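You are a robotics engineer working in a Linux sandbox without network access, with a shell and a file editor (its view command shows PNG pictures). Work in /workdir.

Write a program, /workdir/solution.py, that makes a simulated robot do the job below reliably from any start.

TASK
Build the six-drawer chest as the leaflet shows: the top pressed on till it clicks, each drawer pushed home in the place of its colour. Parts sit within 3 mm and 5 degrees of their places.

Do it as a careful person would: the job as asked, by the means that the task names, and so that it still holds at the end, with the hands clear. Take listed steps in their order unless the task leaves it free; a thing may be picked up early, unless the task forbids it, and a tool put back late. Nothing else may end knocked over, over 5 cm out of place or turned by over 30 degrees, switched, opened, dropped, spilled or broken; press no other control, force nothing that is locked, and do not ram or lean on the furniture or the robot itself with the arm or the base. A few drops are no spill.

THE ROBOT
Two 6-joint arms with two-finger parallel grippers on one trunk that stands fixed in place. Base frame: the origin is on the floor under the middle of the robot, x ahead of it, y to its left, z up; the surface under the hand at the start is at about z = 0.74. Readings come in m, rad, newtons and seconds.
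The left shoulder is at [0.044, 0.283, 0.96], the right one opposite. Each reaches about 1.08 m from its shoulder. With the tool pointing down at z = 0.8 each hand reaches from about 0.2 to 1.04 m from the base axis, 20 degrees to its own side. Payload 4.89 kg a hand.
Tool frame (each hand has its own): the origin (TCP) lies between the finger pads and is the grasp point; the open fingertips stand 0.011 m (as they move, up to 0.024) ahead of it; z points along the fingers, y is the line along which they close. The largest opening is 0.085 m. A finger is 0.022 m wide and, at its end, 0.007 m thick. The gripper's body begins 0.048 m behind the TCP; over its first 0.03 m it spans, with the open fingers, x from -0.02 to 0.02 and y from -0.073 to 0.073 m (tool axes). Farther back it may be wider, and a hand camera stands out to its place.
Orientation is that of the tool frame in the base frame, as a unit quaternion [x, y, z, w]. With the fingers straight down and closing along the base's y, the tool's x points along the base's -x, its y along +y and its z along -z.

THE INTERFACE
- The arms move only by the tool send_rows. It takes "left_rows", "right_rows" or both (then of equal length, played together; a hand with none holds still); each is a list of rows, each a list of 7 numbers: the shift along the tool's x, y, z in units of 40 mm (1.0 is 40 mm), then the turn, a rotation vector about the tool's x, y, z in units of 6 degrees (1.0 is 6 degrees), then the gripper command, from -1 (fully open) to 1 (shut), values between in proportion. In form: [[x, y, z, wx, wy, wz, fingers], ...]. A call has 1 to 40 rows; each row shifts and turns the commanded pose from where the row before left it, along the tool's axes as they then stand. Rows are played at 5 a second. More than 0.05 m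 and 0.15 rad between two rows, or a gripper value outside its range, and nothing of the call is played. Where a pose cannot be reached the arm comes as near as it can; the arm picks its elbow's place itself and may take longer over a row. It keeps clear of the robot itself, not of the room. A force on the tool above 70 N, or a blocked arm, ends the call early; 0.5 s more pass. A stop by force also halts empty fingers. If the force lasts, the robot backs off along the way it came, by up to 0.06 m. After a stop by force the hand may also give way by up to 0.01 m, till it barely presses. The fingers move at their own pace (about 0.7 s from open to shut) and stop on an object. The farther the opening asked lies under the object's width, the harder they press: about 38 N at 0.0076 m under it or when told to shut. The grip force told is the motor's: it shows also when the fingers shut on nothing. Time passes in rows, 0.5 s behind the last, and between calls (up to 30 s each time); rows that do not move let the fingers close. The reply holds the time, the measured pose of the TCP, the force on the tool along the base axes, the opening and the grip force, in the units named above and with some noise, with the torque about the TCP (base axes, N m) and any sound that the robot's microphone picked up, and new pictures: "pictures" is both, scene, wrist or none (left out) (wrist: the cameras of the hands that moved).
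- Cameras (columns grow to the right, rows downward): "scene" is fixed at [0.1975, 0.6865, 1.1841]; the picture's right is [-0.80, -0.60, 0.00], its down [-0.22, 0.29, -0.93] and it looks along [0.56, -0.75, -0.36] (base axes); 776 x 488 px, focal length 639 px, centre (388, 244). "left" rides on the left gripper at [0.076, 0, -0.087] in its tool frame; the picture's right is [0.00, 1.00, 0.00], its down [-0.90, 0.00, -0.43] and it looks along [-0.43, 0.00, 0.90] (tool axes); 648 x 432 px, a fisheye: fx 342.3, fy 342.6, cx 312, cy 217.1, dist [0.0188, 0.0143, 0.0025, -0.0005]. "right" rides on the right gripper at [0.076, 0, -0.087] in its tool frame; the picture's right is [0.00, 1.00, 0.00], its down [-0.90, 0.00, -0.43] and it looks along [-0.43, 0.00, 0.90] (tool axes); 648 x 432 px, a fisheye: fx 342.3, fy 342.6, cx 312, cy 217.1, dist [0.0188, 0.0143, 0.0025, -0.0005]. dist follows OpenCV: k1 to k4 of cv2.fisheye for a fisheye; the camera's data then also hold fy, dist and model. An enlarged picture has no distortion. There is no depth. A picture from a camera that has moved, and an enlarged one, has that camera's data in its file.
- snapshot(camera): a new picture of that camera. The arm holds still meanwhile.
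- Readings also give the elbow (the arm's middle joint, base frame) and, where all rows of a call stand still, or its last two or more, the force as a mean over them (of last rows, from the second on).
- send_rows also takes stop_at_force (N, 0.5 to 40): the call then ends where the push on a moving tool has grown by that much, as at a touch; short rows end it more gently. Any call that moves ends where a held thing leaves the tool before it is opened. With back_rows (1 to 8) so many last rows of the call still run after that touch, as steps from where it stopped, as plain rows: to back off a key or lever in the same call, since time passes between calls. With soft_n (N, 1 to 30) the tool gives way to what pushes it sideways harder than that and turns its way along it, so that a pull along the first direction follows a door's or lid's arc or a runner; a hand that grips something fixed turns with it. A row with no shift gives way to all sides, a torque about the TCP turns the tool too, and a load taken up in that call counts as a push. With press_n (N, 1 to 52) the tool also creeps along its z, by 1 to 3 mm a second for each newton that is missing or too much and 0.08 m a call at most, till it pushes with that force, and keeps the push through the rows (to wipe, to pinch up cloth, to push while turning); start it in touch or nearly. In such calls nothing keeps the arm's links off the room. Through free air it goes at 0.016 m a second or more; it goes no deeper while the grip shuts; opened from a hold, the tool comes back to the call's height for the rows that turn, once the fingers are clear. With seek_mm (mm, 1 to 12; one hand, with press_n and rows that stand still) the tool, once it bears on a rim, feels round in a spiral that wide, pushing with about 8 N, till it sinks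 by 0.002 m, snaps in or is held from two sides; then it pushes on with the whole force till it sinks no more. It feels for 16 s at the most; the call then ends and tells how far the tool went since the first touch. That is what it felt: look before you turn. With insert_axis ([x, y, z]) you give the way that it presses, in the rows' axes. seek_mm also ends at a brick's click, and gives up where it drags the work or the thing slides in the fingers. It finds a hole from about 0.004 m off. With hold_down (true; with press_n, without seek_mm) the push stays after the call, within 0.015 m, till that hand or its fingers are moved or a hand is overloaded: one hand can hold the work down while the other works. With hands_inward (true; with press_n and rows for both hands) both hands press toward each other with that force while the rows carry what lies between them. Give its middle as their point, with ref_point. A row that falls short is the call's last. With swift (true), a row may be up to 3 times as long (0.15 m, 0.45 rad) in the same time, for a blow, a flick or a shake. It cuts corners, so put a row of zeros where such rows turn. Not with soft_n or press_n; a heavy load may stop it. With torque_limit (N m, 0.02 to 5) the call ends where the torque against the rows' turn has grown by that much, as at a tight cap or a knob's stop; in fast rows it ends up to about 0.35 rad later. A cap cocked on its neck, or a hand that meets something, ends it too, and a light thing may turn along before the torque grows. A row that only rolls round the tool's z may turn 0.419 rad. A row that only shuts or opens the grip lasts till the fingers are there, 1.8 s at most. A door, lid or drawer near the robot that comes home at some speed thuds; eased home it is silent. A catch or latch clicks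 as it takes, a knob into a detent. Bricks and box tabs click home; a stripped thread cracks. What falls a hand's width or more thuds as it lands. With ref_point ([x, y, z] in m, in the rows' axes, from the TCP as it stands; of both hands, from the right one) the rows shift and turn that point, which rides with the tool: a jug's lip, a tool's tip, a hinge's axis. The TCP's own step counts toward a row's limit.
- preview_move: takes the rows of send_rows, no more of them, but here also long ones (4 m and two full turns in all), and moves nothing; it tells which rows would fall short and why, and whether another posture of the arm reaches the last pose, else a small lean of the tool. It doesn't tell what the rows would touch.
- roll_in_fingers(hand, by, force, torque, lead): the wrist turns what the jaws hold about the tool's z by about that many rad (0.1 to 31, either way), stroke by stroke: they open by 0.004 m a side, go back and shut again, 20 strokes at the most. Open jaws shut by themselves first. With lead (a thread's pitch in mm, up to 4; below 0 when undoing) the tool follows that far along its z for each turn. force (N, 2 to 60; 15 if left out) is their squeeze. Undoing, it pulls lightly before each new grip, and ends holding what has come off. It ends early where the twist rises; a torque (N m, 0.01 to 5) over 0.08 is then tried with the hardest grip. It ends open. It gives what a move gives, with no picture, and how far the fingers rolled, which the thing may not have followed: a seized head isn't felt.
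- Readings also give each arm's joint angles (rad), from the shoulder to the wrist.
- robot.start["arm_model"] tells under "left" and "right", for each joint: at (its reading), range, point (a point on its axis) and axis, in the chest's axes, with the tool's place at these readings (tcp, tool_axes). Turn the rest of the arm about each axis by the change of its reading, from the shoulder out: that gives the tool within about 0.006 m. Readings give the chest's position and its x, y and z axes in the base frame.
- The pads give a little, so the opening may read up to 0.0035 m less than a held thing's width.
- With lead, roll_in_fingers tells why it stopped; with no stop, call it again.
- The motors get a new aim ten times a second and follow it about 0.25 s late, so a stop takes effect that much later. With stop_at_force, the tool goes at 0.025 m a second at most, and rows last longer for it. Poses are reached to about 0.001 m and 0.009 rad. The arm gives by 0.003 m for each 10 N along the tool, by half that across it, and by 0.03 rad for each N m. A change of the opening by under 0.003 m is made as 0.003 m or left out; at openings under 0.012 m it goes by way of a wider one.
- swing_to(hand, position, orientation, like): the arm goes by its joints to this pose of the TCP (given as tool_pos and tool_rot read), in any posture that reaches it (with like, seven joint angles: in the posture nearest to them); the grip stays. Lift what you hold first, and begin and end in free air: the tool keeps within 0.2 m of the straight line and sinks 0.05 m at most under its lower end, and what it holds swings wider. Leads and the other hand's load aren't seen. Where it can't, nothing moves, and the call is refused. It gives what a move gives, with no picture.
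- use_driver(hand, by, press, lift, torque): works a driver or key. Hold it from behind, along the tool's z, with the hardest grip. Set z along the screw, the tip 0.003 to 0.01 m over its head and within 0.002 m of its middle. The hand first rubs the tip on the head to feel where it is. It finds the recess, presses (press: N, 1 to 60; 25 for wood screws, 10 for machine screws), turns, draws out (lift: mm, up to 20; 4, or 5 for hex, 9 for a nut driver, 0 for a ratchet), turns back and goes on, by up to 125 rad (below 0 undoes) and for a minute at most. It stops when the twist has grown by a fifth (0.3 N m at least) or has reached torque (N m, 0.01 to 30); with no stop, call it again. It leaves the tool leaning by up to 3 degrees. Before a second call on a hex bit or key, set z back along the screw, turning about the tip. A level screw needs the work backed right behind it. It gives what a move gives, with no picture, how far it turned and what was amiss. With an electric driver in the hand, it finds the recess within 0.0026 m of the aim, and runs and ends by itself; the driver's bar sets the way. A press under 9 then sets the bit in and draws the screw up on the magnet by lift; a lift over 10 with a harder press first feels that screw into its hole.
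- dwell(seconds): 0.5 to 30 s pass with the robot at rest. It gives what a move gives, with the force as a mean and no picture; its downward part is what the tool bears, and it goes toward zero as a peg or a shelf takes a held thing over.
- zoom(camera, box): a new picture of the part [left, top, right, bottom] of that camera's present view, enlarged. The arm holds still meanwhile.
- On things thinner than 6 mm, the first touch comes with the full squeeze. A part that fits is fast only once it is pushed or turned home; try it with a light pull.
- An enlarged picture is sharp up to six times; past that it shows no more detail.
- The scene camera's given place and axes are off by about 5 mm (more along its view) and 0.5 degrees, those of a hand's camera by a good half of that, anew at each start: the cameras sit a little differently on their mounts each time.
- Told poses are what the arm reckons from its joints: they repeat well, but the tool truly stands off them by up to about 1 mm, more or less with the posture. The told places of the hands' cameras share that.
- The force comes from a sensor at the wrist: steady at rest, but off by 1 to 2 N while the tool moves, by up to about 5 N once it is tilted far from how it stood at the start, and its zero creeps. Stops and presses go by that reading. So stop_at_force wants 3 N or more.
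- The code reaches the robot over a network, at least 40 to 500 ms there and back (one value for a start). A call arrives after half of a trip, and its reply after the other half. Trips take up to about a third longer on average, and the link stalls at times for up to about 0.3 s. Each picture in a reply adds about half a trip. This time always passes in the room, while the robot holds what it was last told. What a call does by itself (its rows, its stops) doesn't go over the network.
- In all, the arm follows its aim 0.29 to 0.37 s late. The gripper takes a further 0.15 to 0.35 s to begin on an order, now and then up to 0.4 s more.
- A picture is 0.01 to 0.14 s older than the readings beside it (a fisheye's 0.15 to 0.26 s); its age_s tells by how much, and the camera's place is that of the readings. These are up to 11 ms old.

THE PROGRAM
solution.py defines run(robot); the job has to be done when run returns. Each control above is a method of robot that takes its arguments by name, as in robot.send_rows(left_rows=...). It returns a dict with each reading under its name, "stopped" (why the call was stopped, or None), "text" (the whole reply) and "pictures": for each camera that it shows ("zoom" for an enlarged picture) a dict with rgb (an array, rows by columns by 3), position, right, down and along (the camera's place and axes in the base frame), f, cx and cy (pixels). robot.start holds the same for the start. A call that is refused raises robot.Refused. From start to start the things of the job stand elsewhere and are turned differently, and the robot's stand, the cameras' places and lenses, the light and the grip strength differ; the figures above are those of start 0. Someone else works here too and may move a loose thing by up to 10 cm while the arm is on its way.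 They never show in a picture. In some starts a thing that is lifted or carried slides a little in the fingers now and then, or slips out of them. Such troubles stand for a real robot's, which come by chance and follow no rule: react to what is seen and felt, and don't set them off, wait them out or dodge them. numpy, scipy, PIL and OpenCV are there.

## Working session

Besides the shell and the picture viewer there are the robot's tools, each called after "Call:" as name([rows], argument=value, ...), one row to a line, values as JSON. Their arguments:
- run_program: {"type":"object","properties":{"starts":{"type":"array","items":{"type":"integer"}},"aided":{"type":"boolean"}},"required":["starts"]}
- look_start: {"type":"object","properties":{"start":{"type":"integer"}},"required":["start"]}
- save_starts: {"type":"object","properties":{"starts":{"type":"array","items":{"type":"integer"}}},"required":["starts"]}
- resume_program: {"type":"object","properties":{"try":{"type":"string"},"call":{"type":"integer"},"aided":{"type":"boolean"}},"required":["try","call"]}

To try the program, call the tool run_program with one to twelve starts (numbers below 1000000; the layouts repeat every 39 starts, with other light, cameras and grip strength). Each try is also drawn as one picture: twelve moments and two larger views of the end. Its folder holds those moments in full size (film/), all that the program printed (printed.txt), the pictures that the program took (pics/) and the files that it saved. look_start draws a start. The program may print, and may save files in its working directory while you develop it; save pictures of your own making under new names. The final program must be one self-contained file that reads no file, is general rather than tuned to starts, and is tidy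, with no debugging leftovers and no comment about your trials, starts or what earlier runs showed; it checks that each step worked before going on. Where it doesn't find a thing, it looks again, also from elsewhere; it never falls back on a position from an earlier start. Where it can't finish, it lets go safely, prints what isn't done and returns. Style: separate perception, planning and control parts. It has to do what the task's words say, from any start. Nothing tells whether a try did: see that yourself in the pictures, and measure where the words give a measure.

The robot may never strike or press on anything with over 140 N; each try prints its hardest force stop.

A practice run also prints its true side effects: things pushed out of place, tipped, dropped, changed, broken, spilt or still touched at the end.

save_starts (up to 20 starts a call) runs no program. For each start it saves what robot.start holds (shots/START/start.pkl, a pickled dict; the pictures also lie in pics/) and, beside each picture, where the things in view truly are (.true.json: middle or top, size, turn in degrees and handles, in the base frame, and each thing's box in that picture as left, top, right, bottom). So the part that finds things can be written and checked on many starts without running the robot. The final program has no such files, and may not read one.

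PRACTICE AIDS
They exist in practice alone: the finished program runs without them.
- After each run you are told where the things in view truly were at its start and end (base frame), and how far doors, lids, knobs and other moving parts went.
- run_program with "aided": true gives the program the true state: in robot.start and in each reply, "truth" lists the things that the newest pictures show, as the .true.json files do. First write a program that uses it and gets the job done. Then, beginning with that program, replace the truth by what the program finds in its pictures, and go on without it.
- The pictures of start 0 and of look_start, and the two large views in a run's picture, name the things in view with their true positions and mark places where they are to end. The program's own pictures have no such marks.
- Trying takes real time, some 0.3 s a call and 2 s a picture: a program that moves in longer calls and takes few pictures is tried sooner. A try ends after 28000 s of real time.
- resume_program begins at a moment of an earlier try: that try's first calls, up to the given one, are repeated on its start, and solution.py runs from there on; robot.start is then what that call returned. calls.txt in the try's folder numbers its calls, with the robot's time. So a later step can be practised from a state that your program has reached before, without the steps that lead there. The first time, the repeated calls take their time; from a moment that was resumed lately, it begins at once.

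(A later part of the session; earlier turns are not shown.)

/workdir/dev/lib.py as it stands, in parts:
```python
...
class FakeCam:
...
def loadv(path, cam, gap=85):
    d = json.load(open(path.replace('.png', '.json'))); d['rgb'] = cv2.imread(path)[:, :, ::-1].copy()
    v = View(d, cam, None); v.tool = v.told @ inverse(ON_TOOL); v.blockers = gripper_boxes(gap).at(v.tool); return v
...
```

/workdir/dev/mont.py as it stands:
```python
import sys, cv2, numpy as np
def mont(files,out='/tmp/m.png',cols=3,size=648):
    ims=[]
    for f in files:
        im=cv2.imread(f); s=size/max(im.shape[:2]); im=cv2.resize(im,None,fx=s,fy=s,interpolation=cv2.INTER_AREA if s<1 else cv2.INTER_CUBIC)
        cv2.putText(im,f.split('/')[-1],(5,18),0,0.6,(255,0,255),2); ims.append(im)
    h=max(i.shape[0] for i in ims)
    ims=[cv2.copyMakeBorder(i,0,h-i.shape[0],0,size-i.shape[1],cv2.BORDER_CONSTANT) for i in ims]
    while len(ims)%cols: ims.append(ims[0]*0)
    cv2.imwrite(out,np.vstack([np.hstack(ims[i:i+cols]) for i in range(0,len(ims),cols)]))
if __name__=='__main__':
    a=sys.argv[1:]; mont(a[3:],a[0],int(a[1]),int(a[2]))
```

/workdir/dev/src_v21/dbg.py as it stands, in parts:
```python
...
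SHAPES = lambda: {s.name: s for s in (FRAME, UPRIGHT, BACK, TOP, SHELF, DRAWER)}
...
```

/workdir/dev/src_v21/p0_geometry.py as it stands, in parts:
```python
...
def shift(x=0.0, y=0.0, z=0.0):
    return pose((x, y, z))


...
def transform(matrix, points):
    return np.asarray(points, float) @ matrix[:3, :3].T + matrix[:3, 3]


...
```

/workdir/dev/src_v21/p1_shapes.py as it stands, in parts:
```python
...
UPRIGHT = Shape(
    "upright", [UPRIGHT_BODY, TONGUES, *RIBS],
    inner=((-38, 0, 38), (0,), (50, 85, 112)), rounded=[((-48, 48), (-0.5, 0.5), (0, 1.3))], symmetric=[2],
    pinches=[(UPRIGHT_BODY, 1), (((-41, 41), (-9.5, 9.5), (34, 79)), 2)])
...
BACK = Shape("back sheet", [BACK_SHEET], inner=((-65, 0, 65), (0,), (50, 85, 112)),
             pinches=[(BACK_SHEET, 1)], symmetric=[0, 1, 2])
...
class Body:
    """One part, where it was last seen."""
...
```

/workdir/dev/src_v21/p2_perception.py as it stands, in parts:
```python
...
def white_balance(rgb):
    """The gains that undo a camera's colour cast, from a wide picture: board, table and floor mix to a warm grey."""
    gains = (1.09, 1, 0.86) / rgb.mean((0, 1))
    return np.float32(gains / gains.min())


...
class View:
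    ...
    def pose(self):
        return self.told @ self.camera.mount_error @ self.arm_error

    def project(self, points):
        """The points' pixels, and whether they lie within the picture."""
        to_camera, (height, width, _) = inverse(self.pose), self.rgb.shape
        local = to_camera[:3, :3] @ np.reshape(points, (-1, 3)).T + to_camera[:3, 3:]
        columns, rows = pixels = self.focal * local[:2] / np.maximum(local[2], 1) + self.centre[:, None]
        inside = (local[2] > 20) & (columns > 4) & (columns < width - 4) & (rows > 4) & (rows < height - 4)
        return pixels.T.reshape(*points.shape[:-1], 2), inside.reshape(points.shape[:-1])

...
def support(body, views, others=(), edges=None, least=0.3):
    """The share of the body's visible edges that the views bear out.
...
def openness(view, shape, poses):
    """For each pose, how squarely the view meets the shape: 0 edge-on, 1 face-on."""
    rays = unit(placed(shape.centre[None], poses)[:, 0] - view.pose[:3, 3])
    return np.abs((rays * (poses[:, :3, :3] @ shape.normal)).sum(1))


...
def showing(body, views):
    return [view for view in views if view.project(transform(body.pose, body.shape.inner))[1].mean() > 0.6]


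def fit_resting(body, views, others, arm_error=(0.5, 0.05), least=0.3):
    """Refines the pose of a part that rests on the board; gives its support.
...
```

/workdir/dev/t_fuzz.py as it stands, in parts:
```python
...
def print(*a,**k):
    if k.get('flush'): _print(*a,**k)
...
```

```bash
cd /workdir && sed -n '/^def find(/,/^def find_fallen/p' src/p2_perception.py | head -60; sed -n '/def find_parts/,/^class /p' src/p5_job.py | head -120; sed -n '/^def support/,/^def placed/p' src/p2_perception.py; grep -n "back sheet" runs/045_start197/log.txt | head -3; sed -n 160,275p src/p3_planning.py
```

```text
def find(shape, views, batches, count, others=(), likely=(), arm_error=(0.5, 0.05)):
    """Up to count parts of one kind that rest at the likely poses or near any in the batches, clear of the others."""
    poses, found = np.array([*likely, *rank_poses(shape, batches, views)]), []
    for attempt in range(count + len(likely) + 6):
        if len(found) == count or not len(poses):
            break
        body = Body(shape, poses[0])
        rating = fit_resting(body, showing(body, views), others, arm_error)
        debug_print("  candidate", body.name, describe(body.pose), round(rating, 2))  # DBG
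        ends = placed(shape.inner[[0, -1]], poses)
        poses = poses[np.linalg.norm(ends - ends[0], axis=2).max(1) > (12 if attempt >= len(likely) else 0)]
        if rating >= FOUND_LEVEL.get(shape, FOUND) and stands_free(body, [*others, *found]):
            identify(body, views, others)
            found.append(body)
            poses = poses[body.hull.distances(placed(shape.centre[None], poses)[:, 0]) > 7]
    return found


def stands_free(body, others, overlap=2.5):
    """Whether a body takes up no space that others do, and is not one of them seen anew."""
    return (body.solid.clearance(Boxes.joined(other.solid for other in others)) > -overlap
            and all(np.linalg.norm(body.centre - other.centre) > 10 for other in others if other.shape is body.shape))


def identify(body, views, others):
    """Tells a drawer's colour, and the front of a top or a shelf."""
    if body.shape is DRAWER:
        body.colour = drawer_colour(body, views)
    elif len(body.shape.marks):
        right_way_round(body, views, others)


def space_corners(views):
    """A pose at each right-angled corner that the views agree on, with x and y along its edges."""
    found = [np.zeros((0, 3, 4))]
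    for first, second in itertools.permutations(views, 2):
        (rays, planes), (other_rays, other_planes) = first.corners, second.corners
        base = second.pose[:3, 3] - first.pose[:3, 3]
        if not 40 < np.linalg.norm(base) < 450:
            continue
        mine, theirs = np.nonzero(np.abs(unit(np.cross(rays, base)) @ other_rays.T) < 0.004)
        rays, planes, other_rays, other_planes = rays[mine], planes[mine], other_rays[theirs], other_planes[theirs]
        across = np.cross(rays, other_rays)
        depths = (np.cross(base, other_rays) * across).sum(1) / ((across ** 2).sum(1) + 1e-9)
        # The edge whose two planes cross more steeply fixes the other one, which is square to it.
        crossed = np.cross(planes, other_planes)
        steepness = np.linalg.norm(crossed, axis=2, keepdims=True)
        edges = unit(np.where(steepness > steepness[:, ::-1], crossed, np.cross(crossed[:, ::-1], planes)))
        edges *= np.sign((np.cross(rays[:, None], edges) * planes).sum(2, keepdims=True))
        agreement = (unit(np.cross(other_rays[:, None], edges)) * other_planes).sum(2).min(1)
        good = (depths > 150) & (depths < 750) & (steepness.max((1, 2)) > 0.1) & (agreement > np.cos(np.radians(3)))
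        points = first.pose[:3, 3] + depths[:, None] * rays
        found.append(np.stack([edges[:, 0], edges[:, 1], np.cross(edges[:, 0], edges[:, 1]), points], 2)[good])
    found = np.concatenate(found)
    cells = np.rint(found * (8, 8, 0, 1 / 3)).astype(np.int16).reshape(-1, 12)
    _, firsts, votes = np.unique(cells, axis=0, return_index=True, return_counts=True)
    return np.insert(found[firsts[votes > 1]], 3, (0, 0, 0, 1), axis=1)


def fit_fallen(body, views, others):
    def find_parts(self):
        """Looks all over the board, and from other sides as long as a loose part is missing.

        A part that a fallen one hides is taken to be still under it; it is looked at again before it is gripped.
        """
        cell, scene = self.cell, self.scene
        remembered, scene.parts = scene.loose(), scene.built_in()
        scene.surveyed = False
        views = []
        for sweep, (yaw, x) in enumerate(((0, -80), (0, 90), (35, -40), (-35, -120), (-35, 90))):
            for y in (-380, -220, -40, 180, 340)[::-1 if sweep % 2 else 1]:
                middle = transform(scene.frame.pose, (x, y, 20))
                arm = cell.nearer_arm(middle)
                cell.park(cell.other(arm))
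                views.append(cell.view_region(arm, middle, (170, 170), yaw))
            del views[5:-15]
            self.find_resting(views[-5:], remembered)
            while sweep and scene.missing() and self.find_fallen(views):
                self.find_resting(views[:5], remembered)
                for part in remembered:
                    if part.shape in scene.missing() and scene.covers(part):
                        scene.parts.append(part)
            if not scene.missing():
                break
        else:
            print("Not seen:", ", ".join(shape.name for shape in scene.missing()))
        scene.surveyed = True

    def find_resting(self, views, remembered):
        """Adds the missing parts that are where they were, or that rest level on the board or on their stands."""
        scene = self.scene
        for shape in KIT:
            likely = [part.pose for part in remembered if part.shape is shape and stands_free(part, scene.bodies)]
            middle = transform(scene.frame.pose, (-70, 0, RISER_HEIGHT if shape is SHELF else 0))
            racks_known = remembered and shape in (UPRIGHT, BACK)
            for yaws in (spread(180, 5)[:-1],) if shape is DRAWER else (spread(15, 5), spread(90, 5)[:-1]):
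                count = scene.missing().count(shape)
                if count:
                    poses = level_poses(shape, [] if racks_known else views, middle, (220, 520), yaws, scene.bodies)
                    found = find(shape, views, poses, count, scene.bodies, likely)
                    scene.parts, likely = scene.parts + found, []
                    debug_print("found", [(each.name, describe(inverse(scene.frame.pose) @ each.pose)) for each in found])  # DBG

    def find_fallen(self, views):
        """Adds one missing part that lies anyhow, after a look at it from all sides; tells whether there was one."""
        cell, scene = self.cell, self.scene
        corners = space_corners(views)
        for boxes, margin in ((scene.leaflet, 20), (Boxes.joined(body.hull for body in scene.bodies), 2)):
            corners = corners[boxes.distances(corners[:, :3, 3]) > margin]
        candidates = [each for shape in KIT if shape in scene.missing()
                      for each in fallen_candidates(shape, views, corners, scene.bodies) if scene.has_room_for(each[1])]
        for _, part in sorted(candidates, key=lambda each: -each[0])[:2]:
            points = (part.hull.corners()[:, None] + 12 * CORNER_SIGNS).reshape(-1, 3)
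            close = [view for arm in cell.arms.values()
                     for view in cell.views_around(arm, part.centre, points, 3, (360, 440, 520))]
            views += close
            rating = right_way_up(part, close, scene.bodies)
            debug_print("fallen", part.name, round(rating, 2), describe(inverse(scene.frame.pose) @ part.pose), len(close))  # DBG
            debug_draw("fallen " + part.name, close, [part], scene.bodies)  # DBG
            if rating >= FOUND_FALLEN and scene.has_room_for(part):
                scene.parts.append(part)
                return True
        return False
def support(body, views, others=(), edges=None, least=0.3):
    """The share of the body's visible edges that the views bear out.

    It is lessened where less than the share least of all the edges is visible.
    """
    edges = body.shape.edges if edges is None else edges
    found, total = count_edges(body, views, others, edges, 0.2)
    return found / max(total, least * len(edges))


def refine(views, bodies, freedom, scales, others=(), arm_error=(0.5, 0.05), mount_error=None):
    """Moves bodies so that their edges fall on those in the views.

    freedom maps each body that may move to the spreads of its shift and turn (own axes) and the
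    point that it turns about; the other bodies only help to place the views. Each view may be
    off by arm_error, and with mount_error the cameras' mounts are calibrated as well.
    """
    priors = {body: spreads for body, (spreads, _) in freedom.items()}
    priors.update({view: np.repeat(arm_error, 3) for view in views})
    if mount_error:
        priors.update({view.camera: np.repeat(mount_error, 3) for view in views})
    slots = {key: slice(6 * index, 6 * index + 6) for index, key in enumerate(priors)}
    stiffness = np.concatenate(list(priors.values())) ** -2.0
    total = np.zeros(len(stiffness))
    for view in views:
        view.arm_error = np.eye(4)

    def leverage(matrix, points, across):
        return np.hstack([across @ matrix[:3, :3],
                          np.radians(np.cross(points - matrix[:3, 3], across) @ matrix[:3, :3])])

    for stage, scale in enumerate(scales):
        if stage % 3 == 0:
            sightings = [Sighting(view, body, [*bodies, *others]) for view in views for body in bodies]
            sightings = [sighting for sighting in sightings if len(sighting.edges)]
        if not sightings:
            return
        blocks = []
        for sighting in sightings:
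            view, body = sighting.view, sighting.body
            points, across, *found = sighting.measure(scale)
            slopes = np.zeros((len(points), len(total)))
            if body in freedom:
                slopes[:, slots[body]] = leverage(body.pose @ pose(freedom[body][1]), points, across)
            for key in {view, view.camera} & set(slots):
                slopes[:, slots[key]] = -leverage(view.pose, points, across)
            blocks.append((slopes, *found))
        step = robust_step(*map(np.concatenate, zip(*blocks)), stiffness, total)
        total += step
        for key, slot in slots.items():
            motion = pose(step[slot][:3]) @ turn(*step[slot][3:])
            if key in freedom:
                key.pose = key.pose @ about(freedom[key][1], motion)
            elif key in views:
                key.arm_error = key.arm_error @ motion
            else:
                key.mount_error = key.mount_error @ motion


def robust_step(slopes, offsets, strengths, widths, stiffness, total):
    """Least squares in which each edge point leans on the found edges that suit it best."""
    step = np.zeros(len(total))
    for _ in range(8):
        shares = strengths * np.exp(-0.5 * ((offsets - (slopes @ step)[:, None]) / widths[:, None]) ** 2)
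        shares /= shares.sum(1, keepdims=True) + 0.05
        weights = 0.1 / widths ** 2      # neighbouring points on an edge are far from independent
        normal = slopes.T @ (slopes * (weights * shares.sum(1))[:, None]) + np.diag(stiffness)
        step = np.linalg.solve(normal, slopes.T @ (weights * (shares * offsets).sum(1)) - stiffness * total)
    return step


def placed(points, poses):
37:[ 198]   candidate back sheet (820.06 335.84 752.44 | -0.26 0.02 4.81) 0.33
39:[ 198]   candidate back sheet (802.91 334.46 751.98 | -1.25 0.06 4.33) 0.23
41:[ 199]   candidate back sheet (760.67 337.50 751.89 | 0.72 -0.00 5.70) 0.32

class Scene:
    """What is known to stand on the table."""

    def __init__(self):
        self.frame = None
        self.datum = None           # the frame's pose as the survey found it
        self.parts = []
        self.colours = None         # of the drawers, by row from the bottom and column from the left
        self.leaflet = Boxes.spanning([])
        self.stands = Boxes.spanning([])
        self.homes = []             # the parts as they were laid out
        self.surveyed = False

    @property
    def bodies(self):
        return [self.frame, *self.parts] if self.frame else []

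    @property
    def board_height(self):
        return self.frame.pose[2, 3] if self.frame else TABLE_HEIGHT + BOARD_THICKNESS

    def without(self, *bodies):
        return [body for body in self.bodies if body not in bodies]

    def built_in(self, *ignored):
        return [part for part in self.parts if part.seat is not None and part not in ignored]

    def loose(self, *ignored):
        return [part for part in self.parts if part.seat is None and part not in ignored]

    def missing(self):
        """The kind of each part whose place is not known."""
        known = [part.shape for part in self.parts]
        return [shape for shape, count in KIT.items() for _ in range(count - known.count(shape))]

    def chest(self, *ignored):
        """The frame with what is built into it, as one body."""
        return Body(assembled(self.built_in(*ignored)), self.datum)

    def move_frame(self, frame_pose):
        self.frame.pose = frame_pose
        for part in self.built_in():
            part.pose = frame_pose @ part.seat

    def rests_level(self, body):
        """Whether a part lies the right way up on the board or on its stand."""
        height = self.board_height + (RISER_HEIGHT if body.shape is SHELF else 0)
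        return body.pose[2, 2] > 0.999 and abs(body.pose[2, 3] - height) < 3

    def has_room_for(self, body):
        """Whether a fallen part can lie where it seems to, and is not just the edges of something else."""
        solid = Boxes.joined([self.stands, *(other.solid for other in self.bodies)])
        sunk = solid.distances(transform(body.pose, body.shape.inner)) < 0.3
        return sunk.mean() < 0.5 and stands_free(body, self.bodies, LEANING)

    def covers(self, body):
        """Whether other parts lie over most of the place where a part was."""
        others = Boxes.joined(part.hull for part in self.loose())
        hidden = others.hide(transform(body.pose, body.shape.inner), body.centre + (0, 0, 400))
        return hidden.mean() >= 0.5 and stands_free(body, self.bodies)

    def note_homes(self):
        self.homes = [copy.copy(body) for body in self.bodies if self.rests_level(body)]
        self.stands = Boxes.joined(Boxes.spanning(STANDS.get(home.shape, [])).at(home.pose) for home in self.homes)

    def free_places(self, places, drawers, *spaces):
        """Those of the places where one of the drawers would lie clear of all else, and of the spaces."""
        taken = Boxes.joined([self.obstacles(*drawers if len(drawers) == 1 else ()), *spaces])
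        return [place for place in places if DRAWER.hull.at(shift(z=7) @ place).clearance(taken) > 6]

    def resting_places(self, part, taken_from):
        """Where a held part can be put back: where it was taken from, or where one of its kind was laid out."""
        others = Boxes.joined(body.hull for body in self.without(part))
        return [home.pose for home in (Body(part.shape, taken_from), *self.homes)
                if home.shape is part.shape and self.rests_level(home) and home.hull.clearance(others) > -1]

    def laying_places(self, part, in_hand):
        """Yields poses in which a held part touches the board well clear of all else, the flattest first."""
        stances = [tool_pose((0, 0, 0), yaw, pitch) @ turn(x=lean) @ in_hand
                   for yaw, pitch, lean in grid(spread(90, 45), (0, 25, -25, 50), (0, 30, -30))]
        spots = transform(self.frame.pose, grid((-150, -90, -30), sorted(spread(350, 50), key=abs), (0,)))
        obstacles = self.obstacles(part)
        for stance in sorted(stances, key=lambda each: np.ptp(part.shape.hull.at(each).corners()[:, 2])):
            corners = part.shape.hull.at(stance).corners()
            for spot in spots:
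                place = pose(spot - (*corners.mean(0)[:2], corners[:, 2].min())) @ stance
                if part.shape.hull.at(shift(z=11) @ place).clearance(obstacles, 11) > 10:
                    yield place

    def lifted_free(self, part):
        """The part's pose at the end of a straight lift that frees it from what it lies among."""
        if not self.rests_level(part):
            obstacles = self.obstacles(part)
            resting = min(part.solid.clearance(obstacles), 0)
            axes = part.pose[:3, :3].T
            slants = [axis for axis in (*axes, *-axes, np.array((-1, 0, 0))) if axis[2] > -0.1]
            for direction in ((0, 0, 1), *(unit(axis + (0, 0, rise)) for rise in (1, 0) for axis in slants)):
                for way in np.outer(range(5, 170, 5), direction):
                    room = part.solid.at(pose(way)).clearance(obstacles, 15)
                    if room < resting - 1.5:
                        break
                    if room > 12 and np.linalg.norm(way) >= HOVER:
                        return pose(way) @ part.pose
        return shift(z=HOVER) @ part.pose

    @property
    def walls(self):
        return ROOM.at(self.frame.pose) if self.frame else Boxes.spanning([])

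    def obstacles(self, *ignored):
        """The table and what is on it; till the survey is done, all that could stand there."""
        height = self.board_height + (-BOARD_THICKNESS if self.surveyed else 255)
        table = Boxes.spanning([((450, 1400), (-1000, 1000), (500, height))])
        return Boxes.joined([table, self.stands, self.leaflet, *(body.hull for body in self.without(*ignored))])
```

```bash
cd /workdir && R=runs/045_start197; sed -n 108,122p $R/calls.txt | tr '\n' ';'; ls $R/pics | grep png | tr '\n' ' ' | cut -c1-900
```

```text
108 238.1 s send_rows;109 239.7 s send_rows;110 243.4 s send_rows;111 245.6 s send_rows;112 245.7 s zoom;113 247.8 s send_rows;114 247.9 s zoom;115 250.2 s send_rows;116 250.2 s zoom;117 253.2 s send_rows;118 256.6 s send_rows;119 256.6 s zoom;120 258.7 s send_rows;121 258.8 s zoom;122 268.9 s send_rows;000_left.png 000_right.png 000_scene.png 001_left.png 002_right.png 006_zoom.png 010_zoom.png 012_zoom.png 015_zoom.png 017_zoom.png 021_zoom.png 024_zoom.png 026_zoom.png 029_zoom.png 050_zoom.png 051_zoom.png 053_zoom.png 054_zoom.png 057_zoom.png 059_zoom.png 061_zoom.png 065_zoom.png 068_zoom.png 072_zoom.png 078_zoom.png 082_zoom.png 083_zoom.png 085_zoom.png 086_zoom.png 099_zoom.png 102_zoom.png 108_zoom.png 112_zoom.png 113_zoom.png 115_zoom.png 116_zoom.png 127_zoom.png 130_zoom.png 138_zoom.png 140_zoom.png 143_zoom.png 146_zoom.png 148_zoom.png 152_zoom.png 157_zoom.png 161_zoom.png 162_zoom.png 164_zoom.png 165_zoom.png 177_zoom.png 180_zoom.png 184_zoom.png 186_zoom.png 188_zoom.png 191_zoom.png 193_zoom.png 197_zoom.png 200_zoom.png 202_zoom.png 204_zoom.png 208_zoom.png 210_zoom.png 213_zoom.png 217_zoom.png 219_zoom.png 221_zoom.png 224_zoom.png 226_zoom.png 230_zoom.png 
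```

```bash
cd /workdir && R=runs/045_start197; sed -n 25,62p $R/log.txt | cut -c1-160; P=$R/pics; python3 dev/mont.py /tmp/m.png 3 600 $P/057_zoom.png $P/059_zoom.png $P/061_zoom.png $P/065_zoom.png $P/068_zoom.png $R/d017_there_back_sheet.jpg; echo; for d in runs/03[78]* runs/045*; do echo -n "${d:5} "; grep -m1 -A6 "found \[('upright" $d/log.txt | grep "candidate back" | awk '{printf "%s ", $NF}'; echo -n "| "; done
```

```text
[ 186]   candidate drawer (850.33 -170.38 751.94 | 0.00 -0.00 -0.03) 0.91
[ 187]     resting fits [0.94, 0.76, 0.76]
[ 187]   candidate drawer (639.88 -425.67 752.66 | -0.00 0.00 14.30) 0.94
[ 187] found [('blue drawer', '(-6.00 -404.46 0.03 | -0.00 -0.00 9.17)'), ('yellow drawer', '(-184.39 -242.07 0.28 | -0.00 -0.00 -0.00)'), ('blue drawer', '(-18
[ 193]     resting fits [0.73]
[ 193]   candidate upright (898.99 139.37 751.71 | -0.04 0.00 -0.07) 0.73
[ 193]     resting fits [0.79]
[ 193]   candidate upright (899.35 263.51 751.93 | 0.12 -0.01 -0.08) 0.79
[ 193]     resting fits [0.81]
[ 193]   candidate upright (899.17 201.50 751.91 | 0.06 -0.00 -0.00) 0.81
[ 193] found [('upright', '(33.04 159.79 0.08 | -0.04 -0.00 0.00)'), ('upright', '(33.26 283.93 0.29 | 0.12 -0.01 -0.01)'), ('upright', '(33.15 221.92 0.28 | 0.
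[ 198]     resting fits [0.33]
[ 198]   candidate back sheet (820.06 335.84 752.44 | -0.26 0.02 4.81) 0.33
[ 198]     resting fits [0.23]
[ 198]   candidate back sheet (802.91 334.46 751.98 | -1.25 0.06 4.33) 0.23
[ 199]     resting fits [0.32]
[ 199]   candidate back sheet (760.67 337.50 751.89 | 0.72 -0.00 5.70) 0.32
[ 199]     resting fits [0.41]
[ 199]   candidate back sheet (868.25 -90.39 751.35 | 0.09 -0.07 0.01) 0.41
[ 199]     resting fits [0.28]
[ 199]   candidate back sheet (774.30 337.23 753.21 | 1.38 0.02 4.21) 0.28
[ 199]     resting fits [0.46]
[ 199]   candidate back sheet (750.31 329.08 751.96 | 0.45 0.02 -0.17) 0.46
[ 199]     resting fits [0.27]
[ 199]   candidate back sheet (888.03 -92.09 751.52 | -0.52 0.03 -3.23) 0.27
[ 199] found []
[ 221]     resting fits [0.59]
[ 221]   candidate back sheet (632.92 -295.80 751.83 | 0.10 0.04 -90.03) 0.59
[ 221]     resting fits [0.25]
[ 221]   candidate back sheet (809.38 333.53 751.99 | -1.89 0.03 3.82) 0.25
[ 221]     resting fits [0.49]
[ 221]   candidate back sheet (634.21 -278.83 751.03 | 0.94 0.02 -90.14) 0.49
[ 222]     resting fits [0.76]
[ 222]   candidate back sheet (632.34 -200.54 751.85 | 0.46 0.08 -90.08) 0.76
[ 222] found [('back sheet', '(-233.21 -180.44 0.22 | 0.46 0.08 -90.01)')]
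[ 223]     resting fits [0.98]
[ 223]   candidate top (710.39 -20.38 752.20 | -0.00 -0.00 -0.11) 0.98
[ 224]   marks top [0.69 0.  ]

037_start59 0.88 | 037_start60 0.84 | 037_start61 0.35 0.32 0.87 | 037_start62 0.3 0.26 0.86 | 037_start63 0.34 0.42 0.34 | 037_start64 0.33 0.86 | 037_start65 0.25 0.88 | 037_start66 0.35 0.27 0.29 | 037_start67 0.41 0.28 0.23 | 037_start96 0.87 | 038_start117 0.85 | 038_start118 0.3 0.84 | 038_start119 0.26 0.36 0.84 | 038_start120 0.29 0.87 | 038_start121 0.87 | 038_start122 0.33 0.29 0.27 | 038_start123 0.31 0.34 0.32 | 038_start124 0.33 0.36 0.46 | 038_start125 0.35 0.84 | 038_start126 0.51 0.37 0.84 | 045_start136 0.37 0.41 0.87 | 045_start197 0.33 0.23 0.32 | 045_start390004 0.26 0.27 0.39 | 045_start390010 0.46 0.25 0.29 | 045_start390012 0.3 0.25 0.27 | 045_start390017 0.46 0.78 | 045_start390021 0.88 | 045_start390026 0.47 0.26 0.37 | 045_start780007 0.39 0.87 | 045_start780022 0.89 | 
```

View /tmp/m.png

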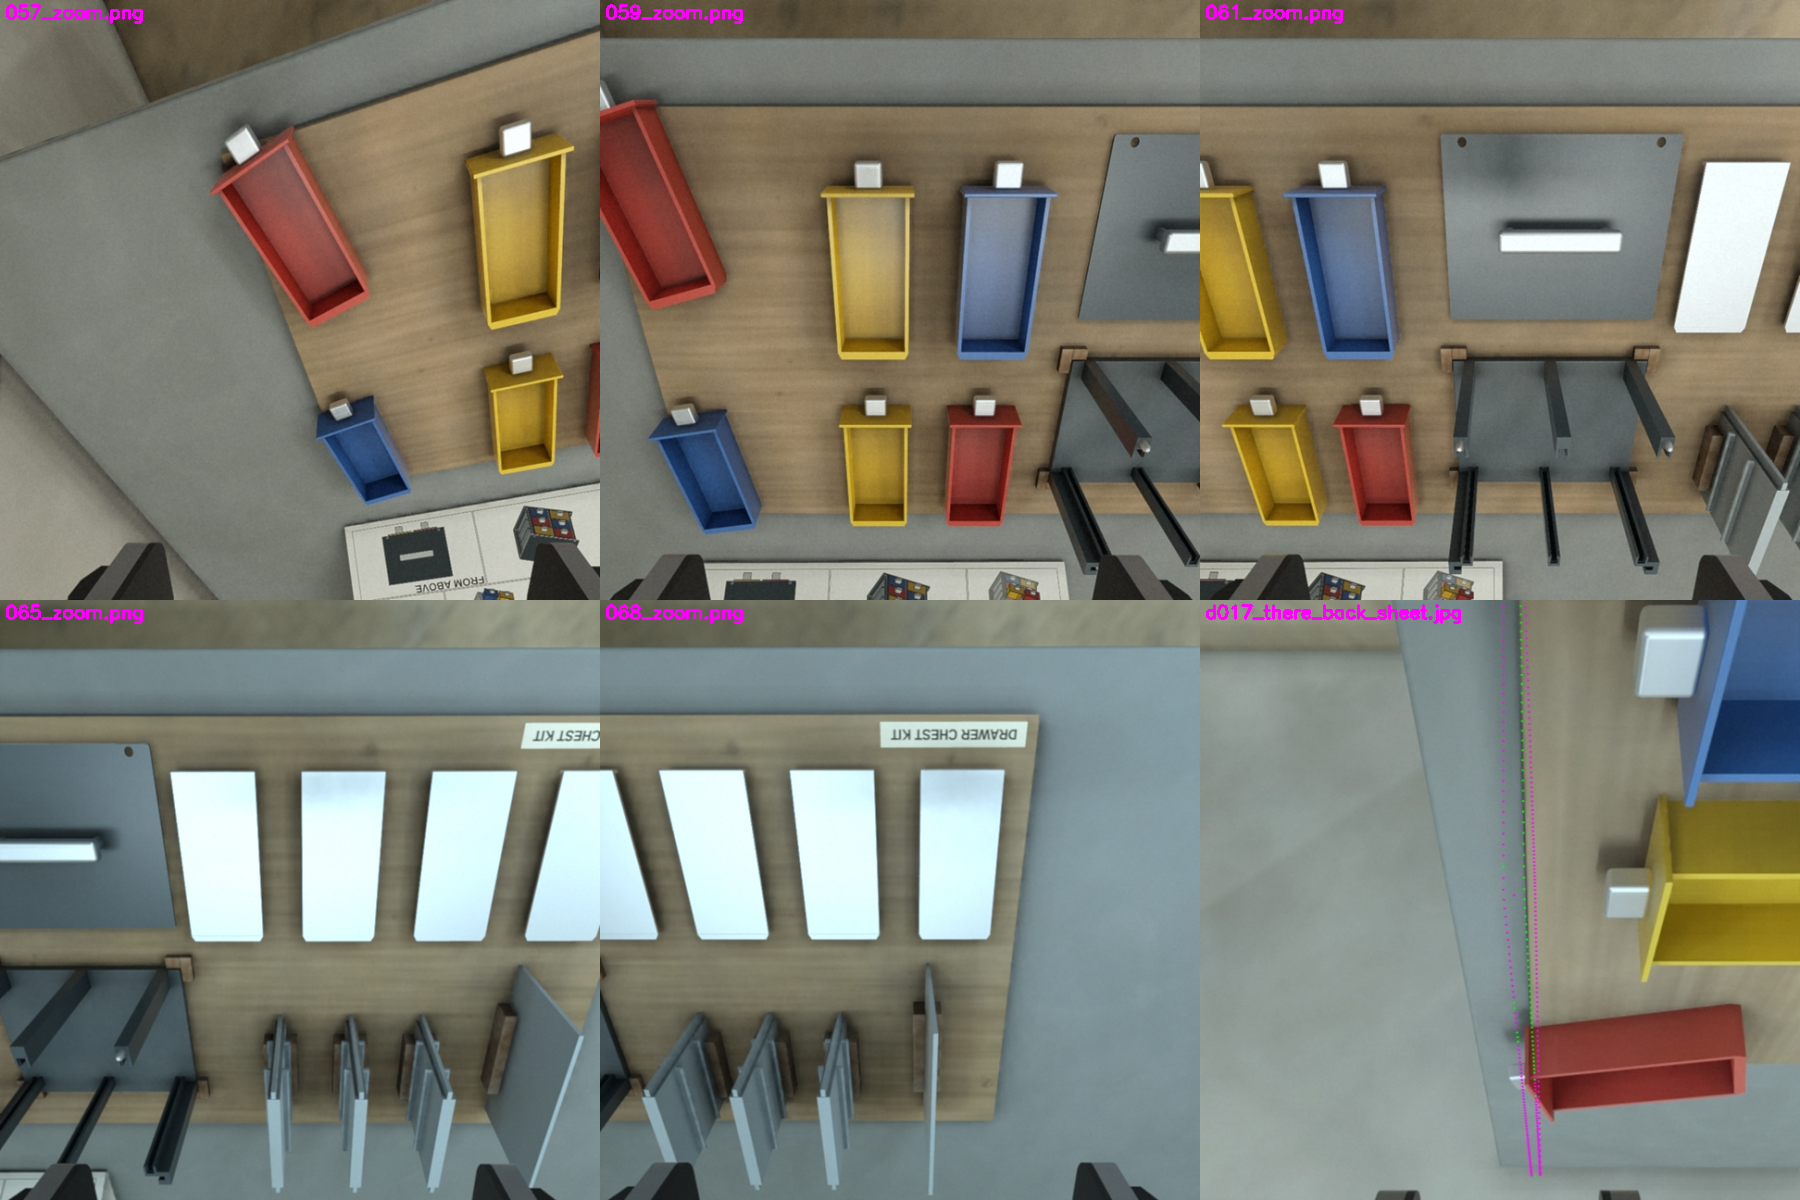

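```bash
cd /workdir && grep -m8 "zoom" runs/045_start197/log.txt | cut -c1-150; grep -m2 CHECKPOINT runs/045_start197/log.txt; sed -n 36,56p src/dbg.py; sed -n 44,100p src/p1_shapes.py; sed -n 120,140p src/p1_shapes.py; sed -n '/def view_region/,/^$/p' src/p4_control.py src/p5_job.py; sed -n 138,157p src/p6_handle.py; grep -n "showing(\|rank_poses(\|faces(" src/*.py
```

```text
[ 225] CHECKPOINT call 53 t=None surveyed
[ 267] CHECKPOINT call 61 t=None fetched
        def call(*a, **k):
            s.n += 1; s.last = f(*a, **k); return s.last
        return call
SHAPES = lambda: {s.name: s for s in (FRAME, UPRIGHT, BACK, TOP, SHELF, DRAWER)}
def checkpoint(b, tag):
    sc = b.scene; bodies = sc.bodies
    st = dict(n=b.robot.n, tag=tag, bodies=[(x.shape.name, x.pose, x.colour, x.seat) for x in bodies], colours=sc.colours, datum=sc.datum, homes=[(x.shape.name, x.pose, x.colour) for x in sc.homes],
              leaflet=(sc.leaflet.centres, sc.leaflet.axes, sc.leaflet.halves), model=b.robot.start["arm_model"], taken={h: a.taken_from for h, a in b.arms.items()},
              arms={h: (a.aim, a.command, a.camera.mount_error, bodies.index(a.held) if a.held else None, a.in_hand, a.grip and (a.grip.tool, a.grip.width, a.grip.opening, a.grip.outward)) for h, a in b.arms.items()})
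    _pickle.dump(st, open(f"state_{b.robot.n:04d}.pkl", "wb"))
    debug_print(f"CHECKPOINT call {b.robot.n} t={b.robot.last.get('time')} {tag}")
def restore(builder, st):
    b = builder.cell
    bodies = [Body(SHAPES()[n], p, c, s) for n, p, c, s in st["bodies"]]
    sc = b.scene; sc.frame, sc.parts, sc.colours, sc.leaflet, sc.surveyed = bodies[0], bodies[1:], st["colours"], Boxes(*st["leaflet"]), True
    sc.datum = st.get("datum", sc.frame.pose)
    sc.homes = [Body(SHAPES()[n], p, c) for n, p, c in st["homes"]]
    sc.stands = Boxes.joined(Boxes.spanning(STANDS.get(home.shape, [])).at(home.pose) for home in sc.homes)
    for h, (aim, cmd, me, held, inh, grip) in st["arms"].items():
        a = b.arms[h]; a.aim, a.command, a.camera.mount_error, a.in_hand = aim, cmd, me, inh
        a.grip = grip and Grip(*grip)


class Shape:
    """A kind of part.

    spans are its sharp-edged boxes and rounded those whose edges show less exactly in a picture;
    chamfered tells which points of the edges a chamfer takes away; hull stands for it in clearance
    checks; inner points lie in one plane and have its look, grey, white or tinted, from any side;
    marks are points and directions of edges that only one of its two ends has; pinches are boxes
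    that the fingers can squeeze, each along one axis; half a turn about a symmetric axis changes nothing.
    """

    def __init__(self, name, spans, inner, rounded=(), hull=None, marks=(), chamfered=None, look="grey",
                 pinches=(), symmetric=()):
        self.name, self.look, self.pinches = name, look, pinches
        self.solid = Boxes.spanning([*spans, *rounded])
        self.hull = Boxes.spanning(hull) if hull else self.solid
        self.inner = grid(*inner)
        self.centre = self.inner.mean(0)
        self.normal = 1.0 * (np.ptp(self.inner, axis=0) == 0)
        self.marks = np.array(marks, float).reshape(-1, 6)
        edges = sharp_edges(spans)
        if chamfered:
            edges = edges[~chamfered(edges[:, 0], np.abs(edges[:, 1]), edges[:, 2])]
        self.edges = np.vstack([edges[:, :6], self.marks])
        self.all_edges = np.vstack([self.edges, sharp_edges(rounded)[:, :6]]) if rounded else self.edges
        convex = edges[edges[:, 12] > 0]
        self.outline = convex[np.random.default_rng(0).permutation(len(convex))[:240]]
        self.corners = corner_frames(self.hull)
        self.half_turns = [about(self.hull.centres[0], turn(*180 * axis)) for axis in np.eye(3)]
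        self.symmetries = [np.eye(4), *(self.half_turns[axis] for axis in symmetric)]

    def outer_edges(self, direction, depth):
        """The edges that lie within some depth of the end that points this way."""
        along = self.edges[:, :3] @ direction
        return self.edges[along > along.max() - depth]


TABLE_HEIGHT = 740.0
BOARD_THICKNESS = 12.0
FLOOR = 10.0                        # top of the frame's base
POST_TOP = 130.0
POST_ROWS = (-65.8, 0.0, 65.8)
FRONT = -61.35                      # face of the front posts
COLUMNS = (32.9, -32.9)             # middles of the left and the right opening
RIB_TOPS = (48.0, 89.0)
SHELF_THICKNESS = 3.0
LIP = 5.0                           # hangs down from a shelf's front edge
RISER_HEIGHT = 12.0                 # shelves lie this high above the kit's board
RACK_HEIGHT = 20.0


def frame_shape():
    """The frame; its origin is under the middle of its base, and x points to its back."""
    posts, mouth = (FLOOR, POST_TOP), (FLOOR, POST_TOP - 2)
    base = ((-61.3, 61.3), (-79.8, 79.8), (0, FLOOR))
    spans, hull = [base], [base]
UPRIGHT_BODY, TONGUES = ((-44, 44), (-4.5, 4.5), (1.3, 118)), ((-50, 50), (-1.5, 1.5), (1.3, 118))
RIBS = [((-42.5, 42.5), (-9.5, 9.5), (z, z + 2.6)) for z in (34, 75)]
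UPRIGHT = Shape(
    "upright", [UPRIGHT_BODY, TONGUES, *RIBS],
    inner=((-38, 0, 38), (0,), (50, 85, 112)), rounded=[((-48, 48), (-0.5, 0.5), (0, 1.3))], symmetric=[2],
    pinches=[(UPRIGHT_BODY, 1), (((-41, 41), (-9.5, 9.5), (34, 79)), 2)])
BACK_SHEET = ((-75.5, 75.5), (-1.5, 1.5), (0, 118))
BACK = Shape("back sheet", [BACK_SHEET], inner=((-65, 0, 65), (0,), (50, 85, 112)),
             pinches=[(BACK_SHEET, 1)], symmetric=[0, 1, 2])

TOP_PLATE, HANDLE = ((-61.4, 61.4), (-79.8, 79.8), (0, 3)), ((-8.4, 5.6), (-40, 40), (26, 36))
TOP = Shape(
    "top", [TOP_PLATE], inner=((-50, 0, 50), (-68, -30, 30, 68), (1.5,)),
    rounded=[HANDLE, *both_sides([((-6.4, 3.6), (27, 37), (3, 26))])], pinches=[(HANDLE, 0), (TOP_PLATE, 2)],
    marks=[(-57.3 + 3 * np.cos(a), y + 3 * np.sin(a), z, -np.sin(a), np.cos(a), 0)
           for y in (-65.8, 65.8) for z in (0, 3) for a in np.radians(np.arange(0, 360, 30))])

# Shelves and drawers have their origin at the lower front edge of what slides in, and x to the back.
SHELF_PLATE, SHELF_LIP = ((0, 114), (-27.6, 27.6), (0, SHELF_THICKNESS)), ((0, 2), (-27.6, 27.6), (-LIP, 0))
SHELF = Shape(
    "shelf", [SHELF_PLATE, SHELF_LIP], pinches=[(SHELF_PLATE, 1), (SHELF_PLATE, 2), (SHELF_LIP, 0)],
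    def view_region(self, arm, middle, half_size, yaw=0, pitch=10):
        """A picture of a level rectangle."""
        self.go_to_view(arm, middle, 430, yaw, pitch)
        return self.look(arm, middle + grid((-1, 1), (-1, 1), (0,)) * (*half_size, 0))

                arm = take(able, grips, [place, shift(z=HOVER) @ place])
                if arm:
                    drawer = arm.held
                    self.put_down(arm, place)
                    return drawer
        return None

    def still_there(self, arm, part):
        """Looks at a resting part once more; tells whether it is where it was thought to be."""
        view, others = self.cell.look(arm, part.hull.corners()), self.scene.without(part)
        seen = Body(part.shape, part.pose)
        rating = fit_resting(seen, [view], others, least=0.1)
        debug_print("  still there", part.name, round(rating, 2), describe(inverse(part.pose) @ seen.pose))  # DBG
        debug_draw("there " + part.name, [view], [seen], others)  # DBG
        if rating >= FOUND:
            if len(part.shape.marks):
                right_way_round(seen, [view], others)
            part.pose = seen.pose
        return rating >= FOUND

src/p2_perception.py:292:def rank_poses(shape, batches, views, fallen=False):
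src/p2_perception.py:303:                shown = shown[faces(view, shape, poses[shown])]
src/p2_perception.py:327:def faces(view, shape, poses):
src/p2_perception.py:374:def showing(body, views):
src/p2_perception.py:489:    poses, found = np.array([*likely, *rank_poses(shape, batches, views)]), []
src/p2_perception.py:494:        rating = fit_resting(body, showing(body, views), others, arm_error)
src/p2_perception.py:548:    views = [view for view in views if faces(view, body.shape, body.pose[None])[0]]
src/p2_perception.py:562:    poses = rank_poses(shape, (above_table(corners @ inverse(each)) for each in shape.corners), views, fallen=True)
```

```bash
cd /workdir && grep -n "def nearer_arm" -A3 src/*.py; sed -n 543,556p src/p2_perception.py; cat > dev/surveys.py <<'E'
exec(open('/workdir/dev/lib.py').read())
import os,re
def surveys(pattern=('029','030','037','038','045','025','026','028','031')):
    seen=set()
    for d in sorted(glob.glob('/workdir/runs/*_start*'),reverse=True):
        name=os.path.basename(d); n=int(name.split('start')[1])
        sts=sorted(glob.glob(d+'/state_*.pkl'))
        if name[:3] not in pattern or n in seen or not sts: continue
        st=pickle.load(open(sts[0],'rb'))
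        if st['tag']!='surveyed': continue
        zs=sorted(glob.glob(d+'/pics/*_zoom.png'))[:22]
        fs=[json.load(open(z[:-3]+'json'))['f'] for z in zs]
        k=[i for i in range(9,len(fs)-5) if fs[i]>1400 and max(fs[i+1:i+6])<800]
        if not k: continue
        seen.add(n); yield name,st,zs[k[0]+1:k[0]+6]
def load(name,st,zs):
    bodies=[Body(SHAPES()[n],p,c,s) for n,p,c,s in st['bodies']]; cams={}
    for h in ('left','right'):
        c=cams[h]=FakeCam(); c.mount_error=st['arms'][h][2]; c.gains=white_balance(cv2.imread(f'/workdir/runs/{name}/pics/000_{h}.png')[:,:,::-1])
    fy=bodies[0].pose[1,3]
    return bodies,[loadv(z,cams['left' if fy+y>NEAR else 'right']) for z,y in zip(zs,(-380,-220,-40,180,340))]
NEAR=0
E
cat > /tmp/s1.py <<'E'
exec(open('/workdir/dev/surveys.py').read())
def debug_print(*a): pass
T=[]
for name,st,zs in surveys():
    bodies,views=load(name,st,zs); fr=bodies[0]; others=[b for b in bodies if b.shape not in (UPRIGHT,BACK)]
    row=[]
    for sh,p in ((UPRIGHT,(34,160)),(UPRIGHT,(34,222)),(UPRIGHT,(34,284)),(BACK,(14,361))):
        b=Body(sh,fr.pose@shift(*p)); oth=[x for x in bodies if np.linalg.norm(x.centre-b.centre)>20] if sh is BACK else others
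        fit_resting(b,showing(b,views),oth)
        for v in views[2:]:
            row.append([v.project(transform(b.pose,sh.inner))[1].mean(),openness(v,sh,b.pose[None])[0],support(b,[v],oth)])
    T.append(row)
T=np.array(T); print(len(T))
for i in range(12): print(('u160','u222','u284','back')[i//3],(-40,180,340)[i%3],'in',np.percentile(T[:,i,0],[0,10,50]),'open',np.percentile(T[:,i,1],[0,50,100]),'support',np.percentile(T[:,i,2],[0,10,50]))
E
time OMP_NUM_THREADS=1 python3 /tmp/s1.py
```

```text
src/p5_job.py:93:    def nearer_arm(self, point):
src/p5_job.py-94-        return self.left if point[1] > 0 else self.right
src/p5_job.py-95-
src/p5_job.py-96-
    return np.insert(found[firsts[votes > 1]], 3, (0, 0, 0, 1), axis=1)


def fit_fallen(body, views, others):
    """Refines the pose of a part that may lie anyhow; gives its support, which needs its length and its width."""
    views = [view for view in views if faces(view, body.shape, body.pose[None])[0]]
    if len(views) < 2:
        return 0.0
    refine(views, [body], {body: ((6,) * 6, body.shape.centre)}, COARSE_TO_FINE, others)
    edges = body.shape.edges
    return np.sqrt(np.prod([support(body, views, others, edges[edges[:, 3 + axis] > 0.999], least=0.6)
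                            for axis in np.flatnonzero(body.shape.normal == 0)]))


76
u160 -40 in [1. 1. 1.] open [0.41 0.42 0.43] support [0.68 0.74 0.79]
u160 180 in [1. 1. 1.] open [0.03 0.04 0.06] support [0.69 0.73 0.79]
u160 340 in [1. 1. 1.] open [0.37 0.38 0.39] support [0.67 0.7  0.73]
u222 -40 in [0.   0.11 0.11] open [0.51 0.51 0.53] support [0.13 0.16 0.21]
u222 180 in [1. 1. 1.] open [0.08 0.1  0.11] support [0.71 0.75 0.79]
u222 340 in [1. 1. 1.] open [0.25 0.26 0.27] support [0.74 0.77 0.81]
u284 -40 in [0. 0. 0.] open [0.59 0.6  0.61] support [0. 0. 0.]
u284 180 in [1. 1. 1.] open [0.22 0.23 0.24] support [0.74 0.8  0.84]
u284 340 in [1. 1. 1.] open [0.12 0.13 0.14] support [0.66 0.71 0.75]
back -40 in [0. 0. 0.] open [0.69 0.7  0.71] support [0. 0. 0.]
back 180 in [1. 1. 1.] open [0.4  0.41 0.42] support [0.82 0.88 0.91]
back 340 in [1. 1. 1.] open [0.05 0.07 0.08] support [0.67 0.74 0.82]
real	1m14.554s
user	1m13.333s
sys	0m0.933s
```

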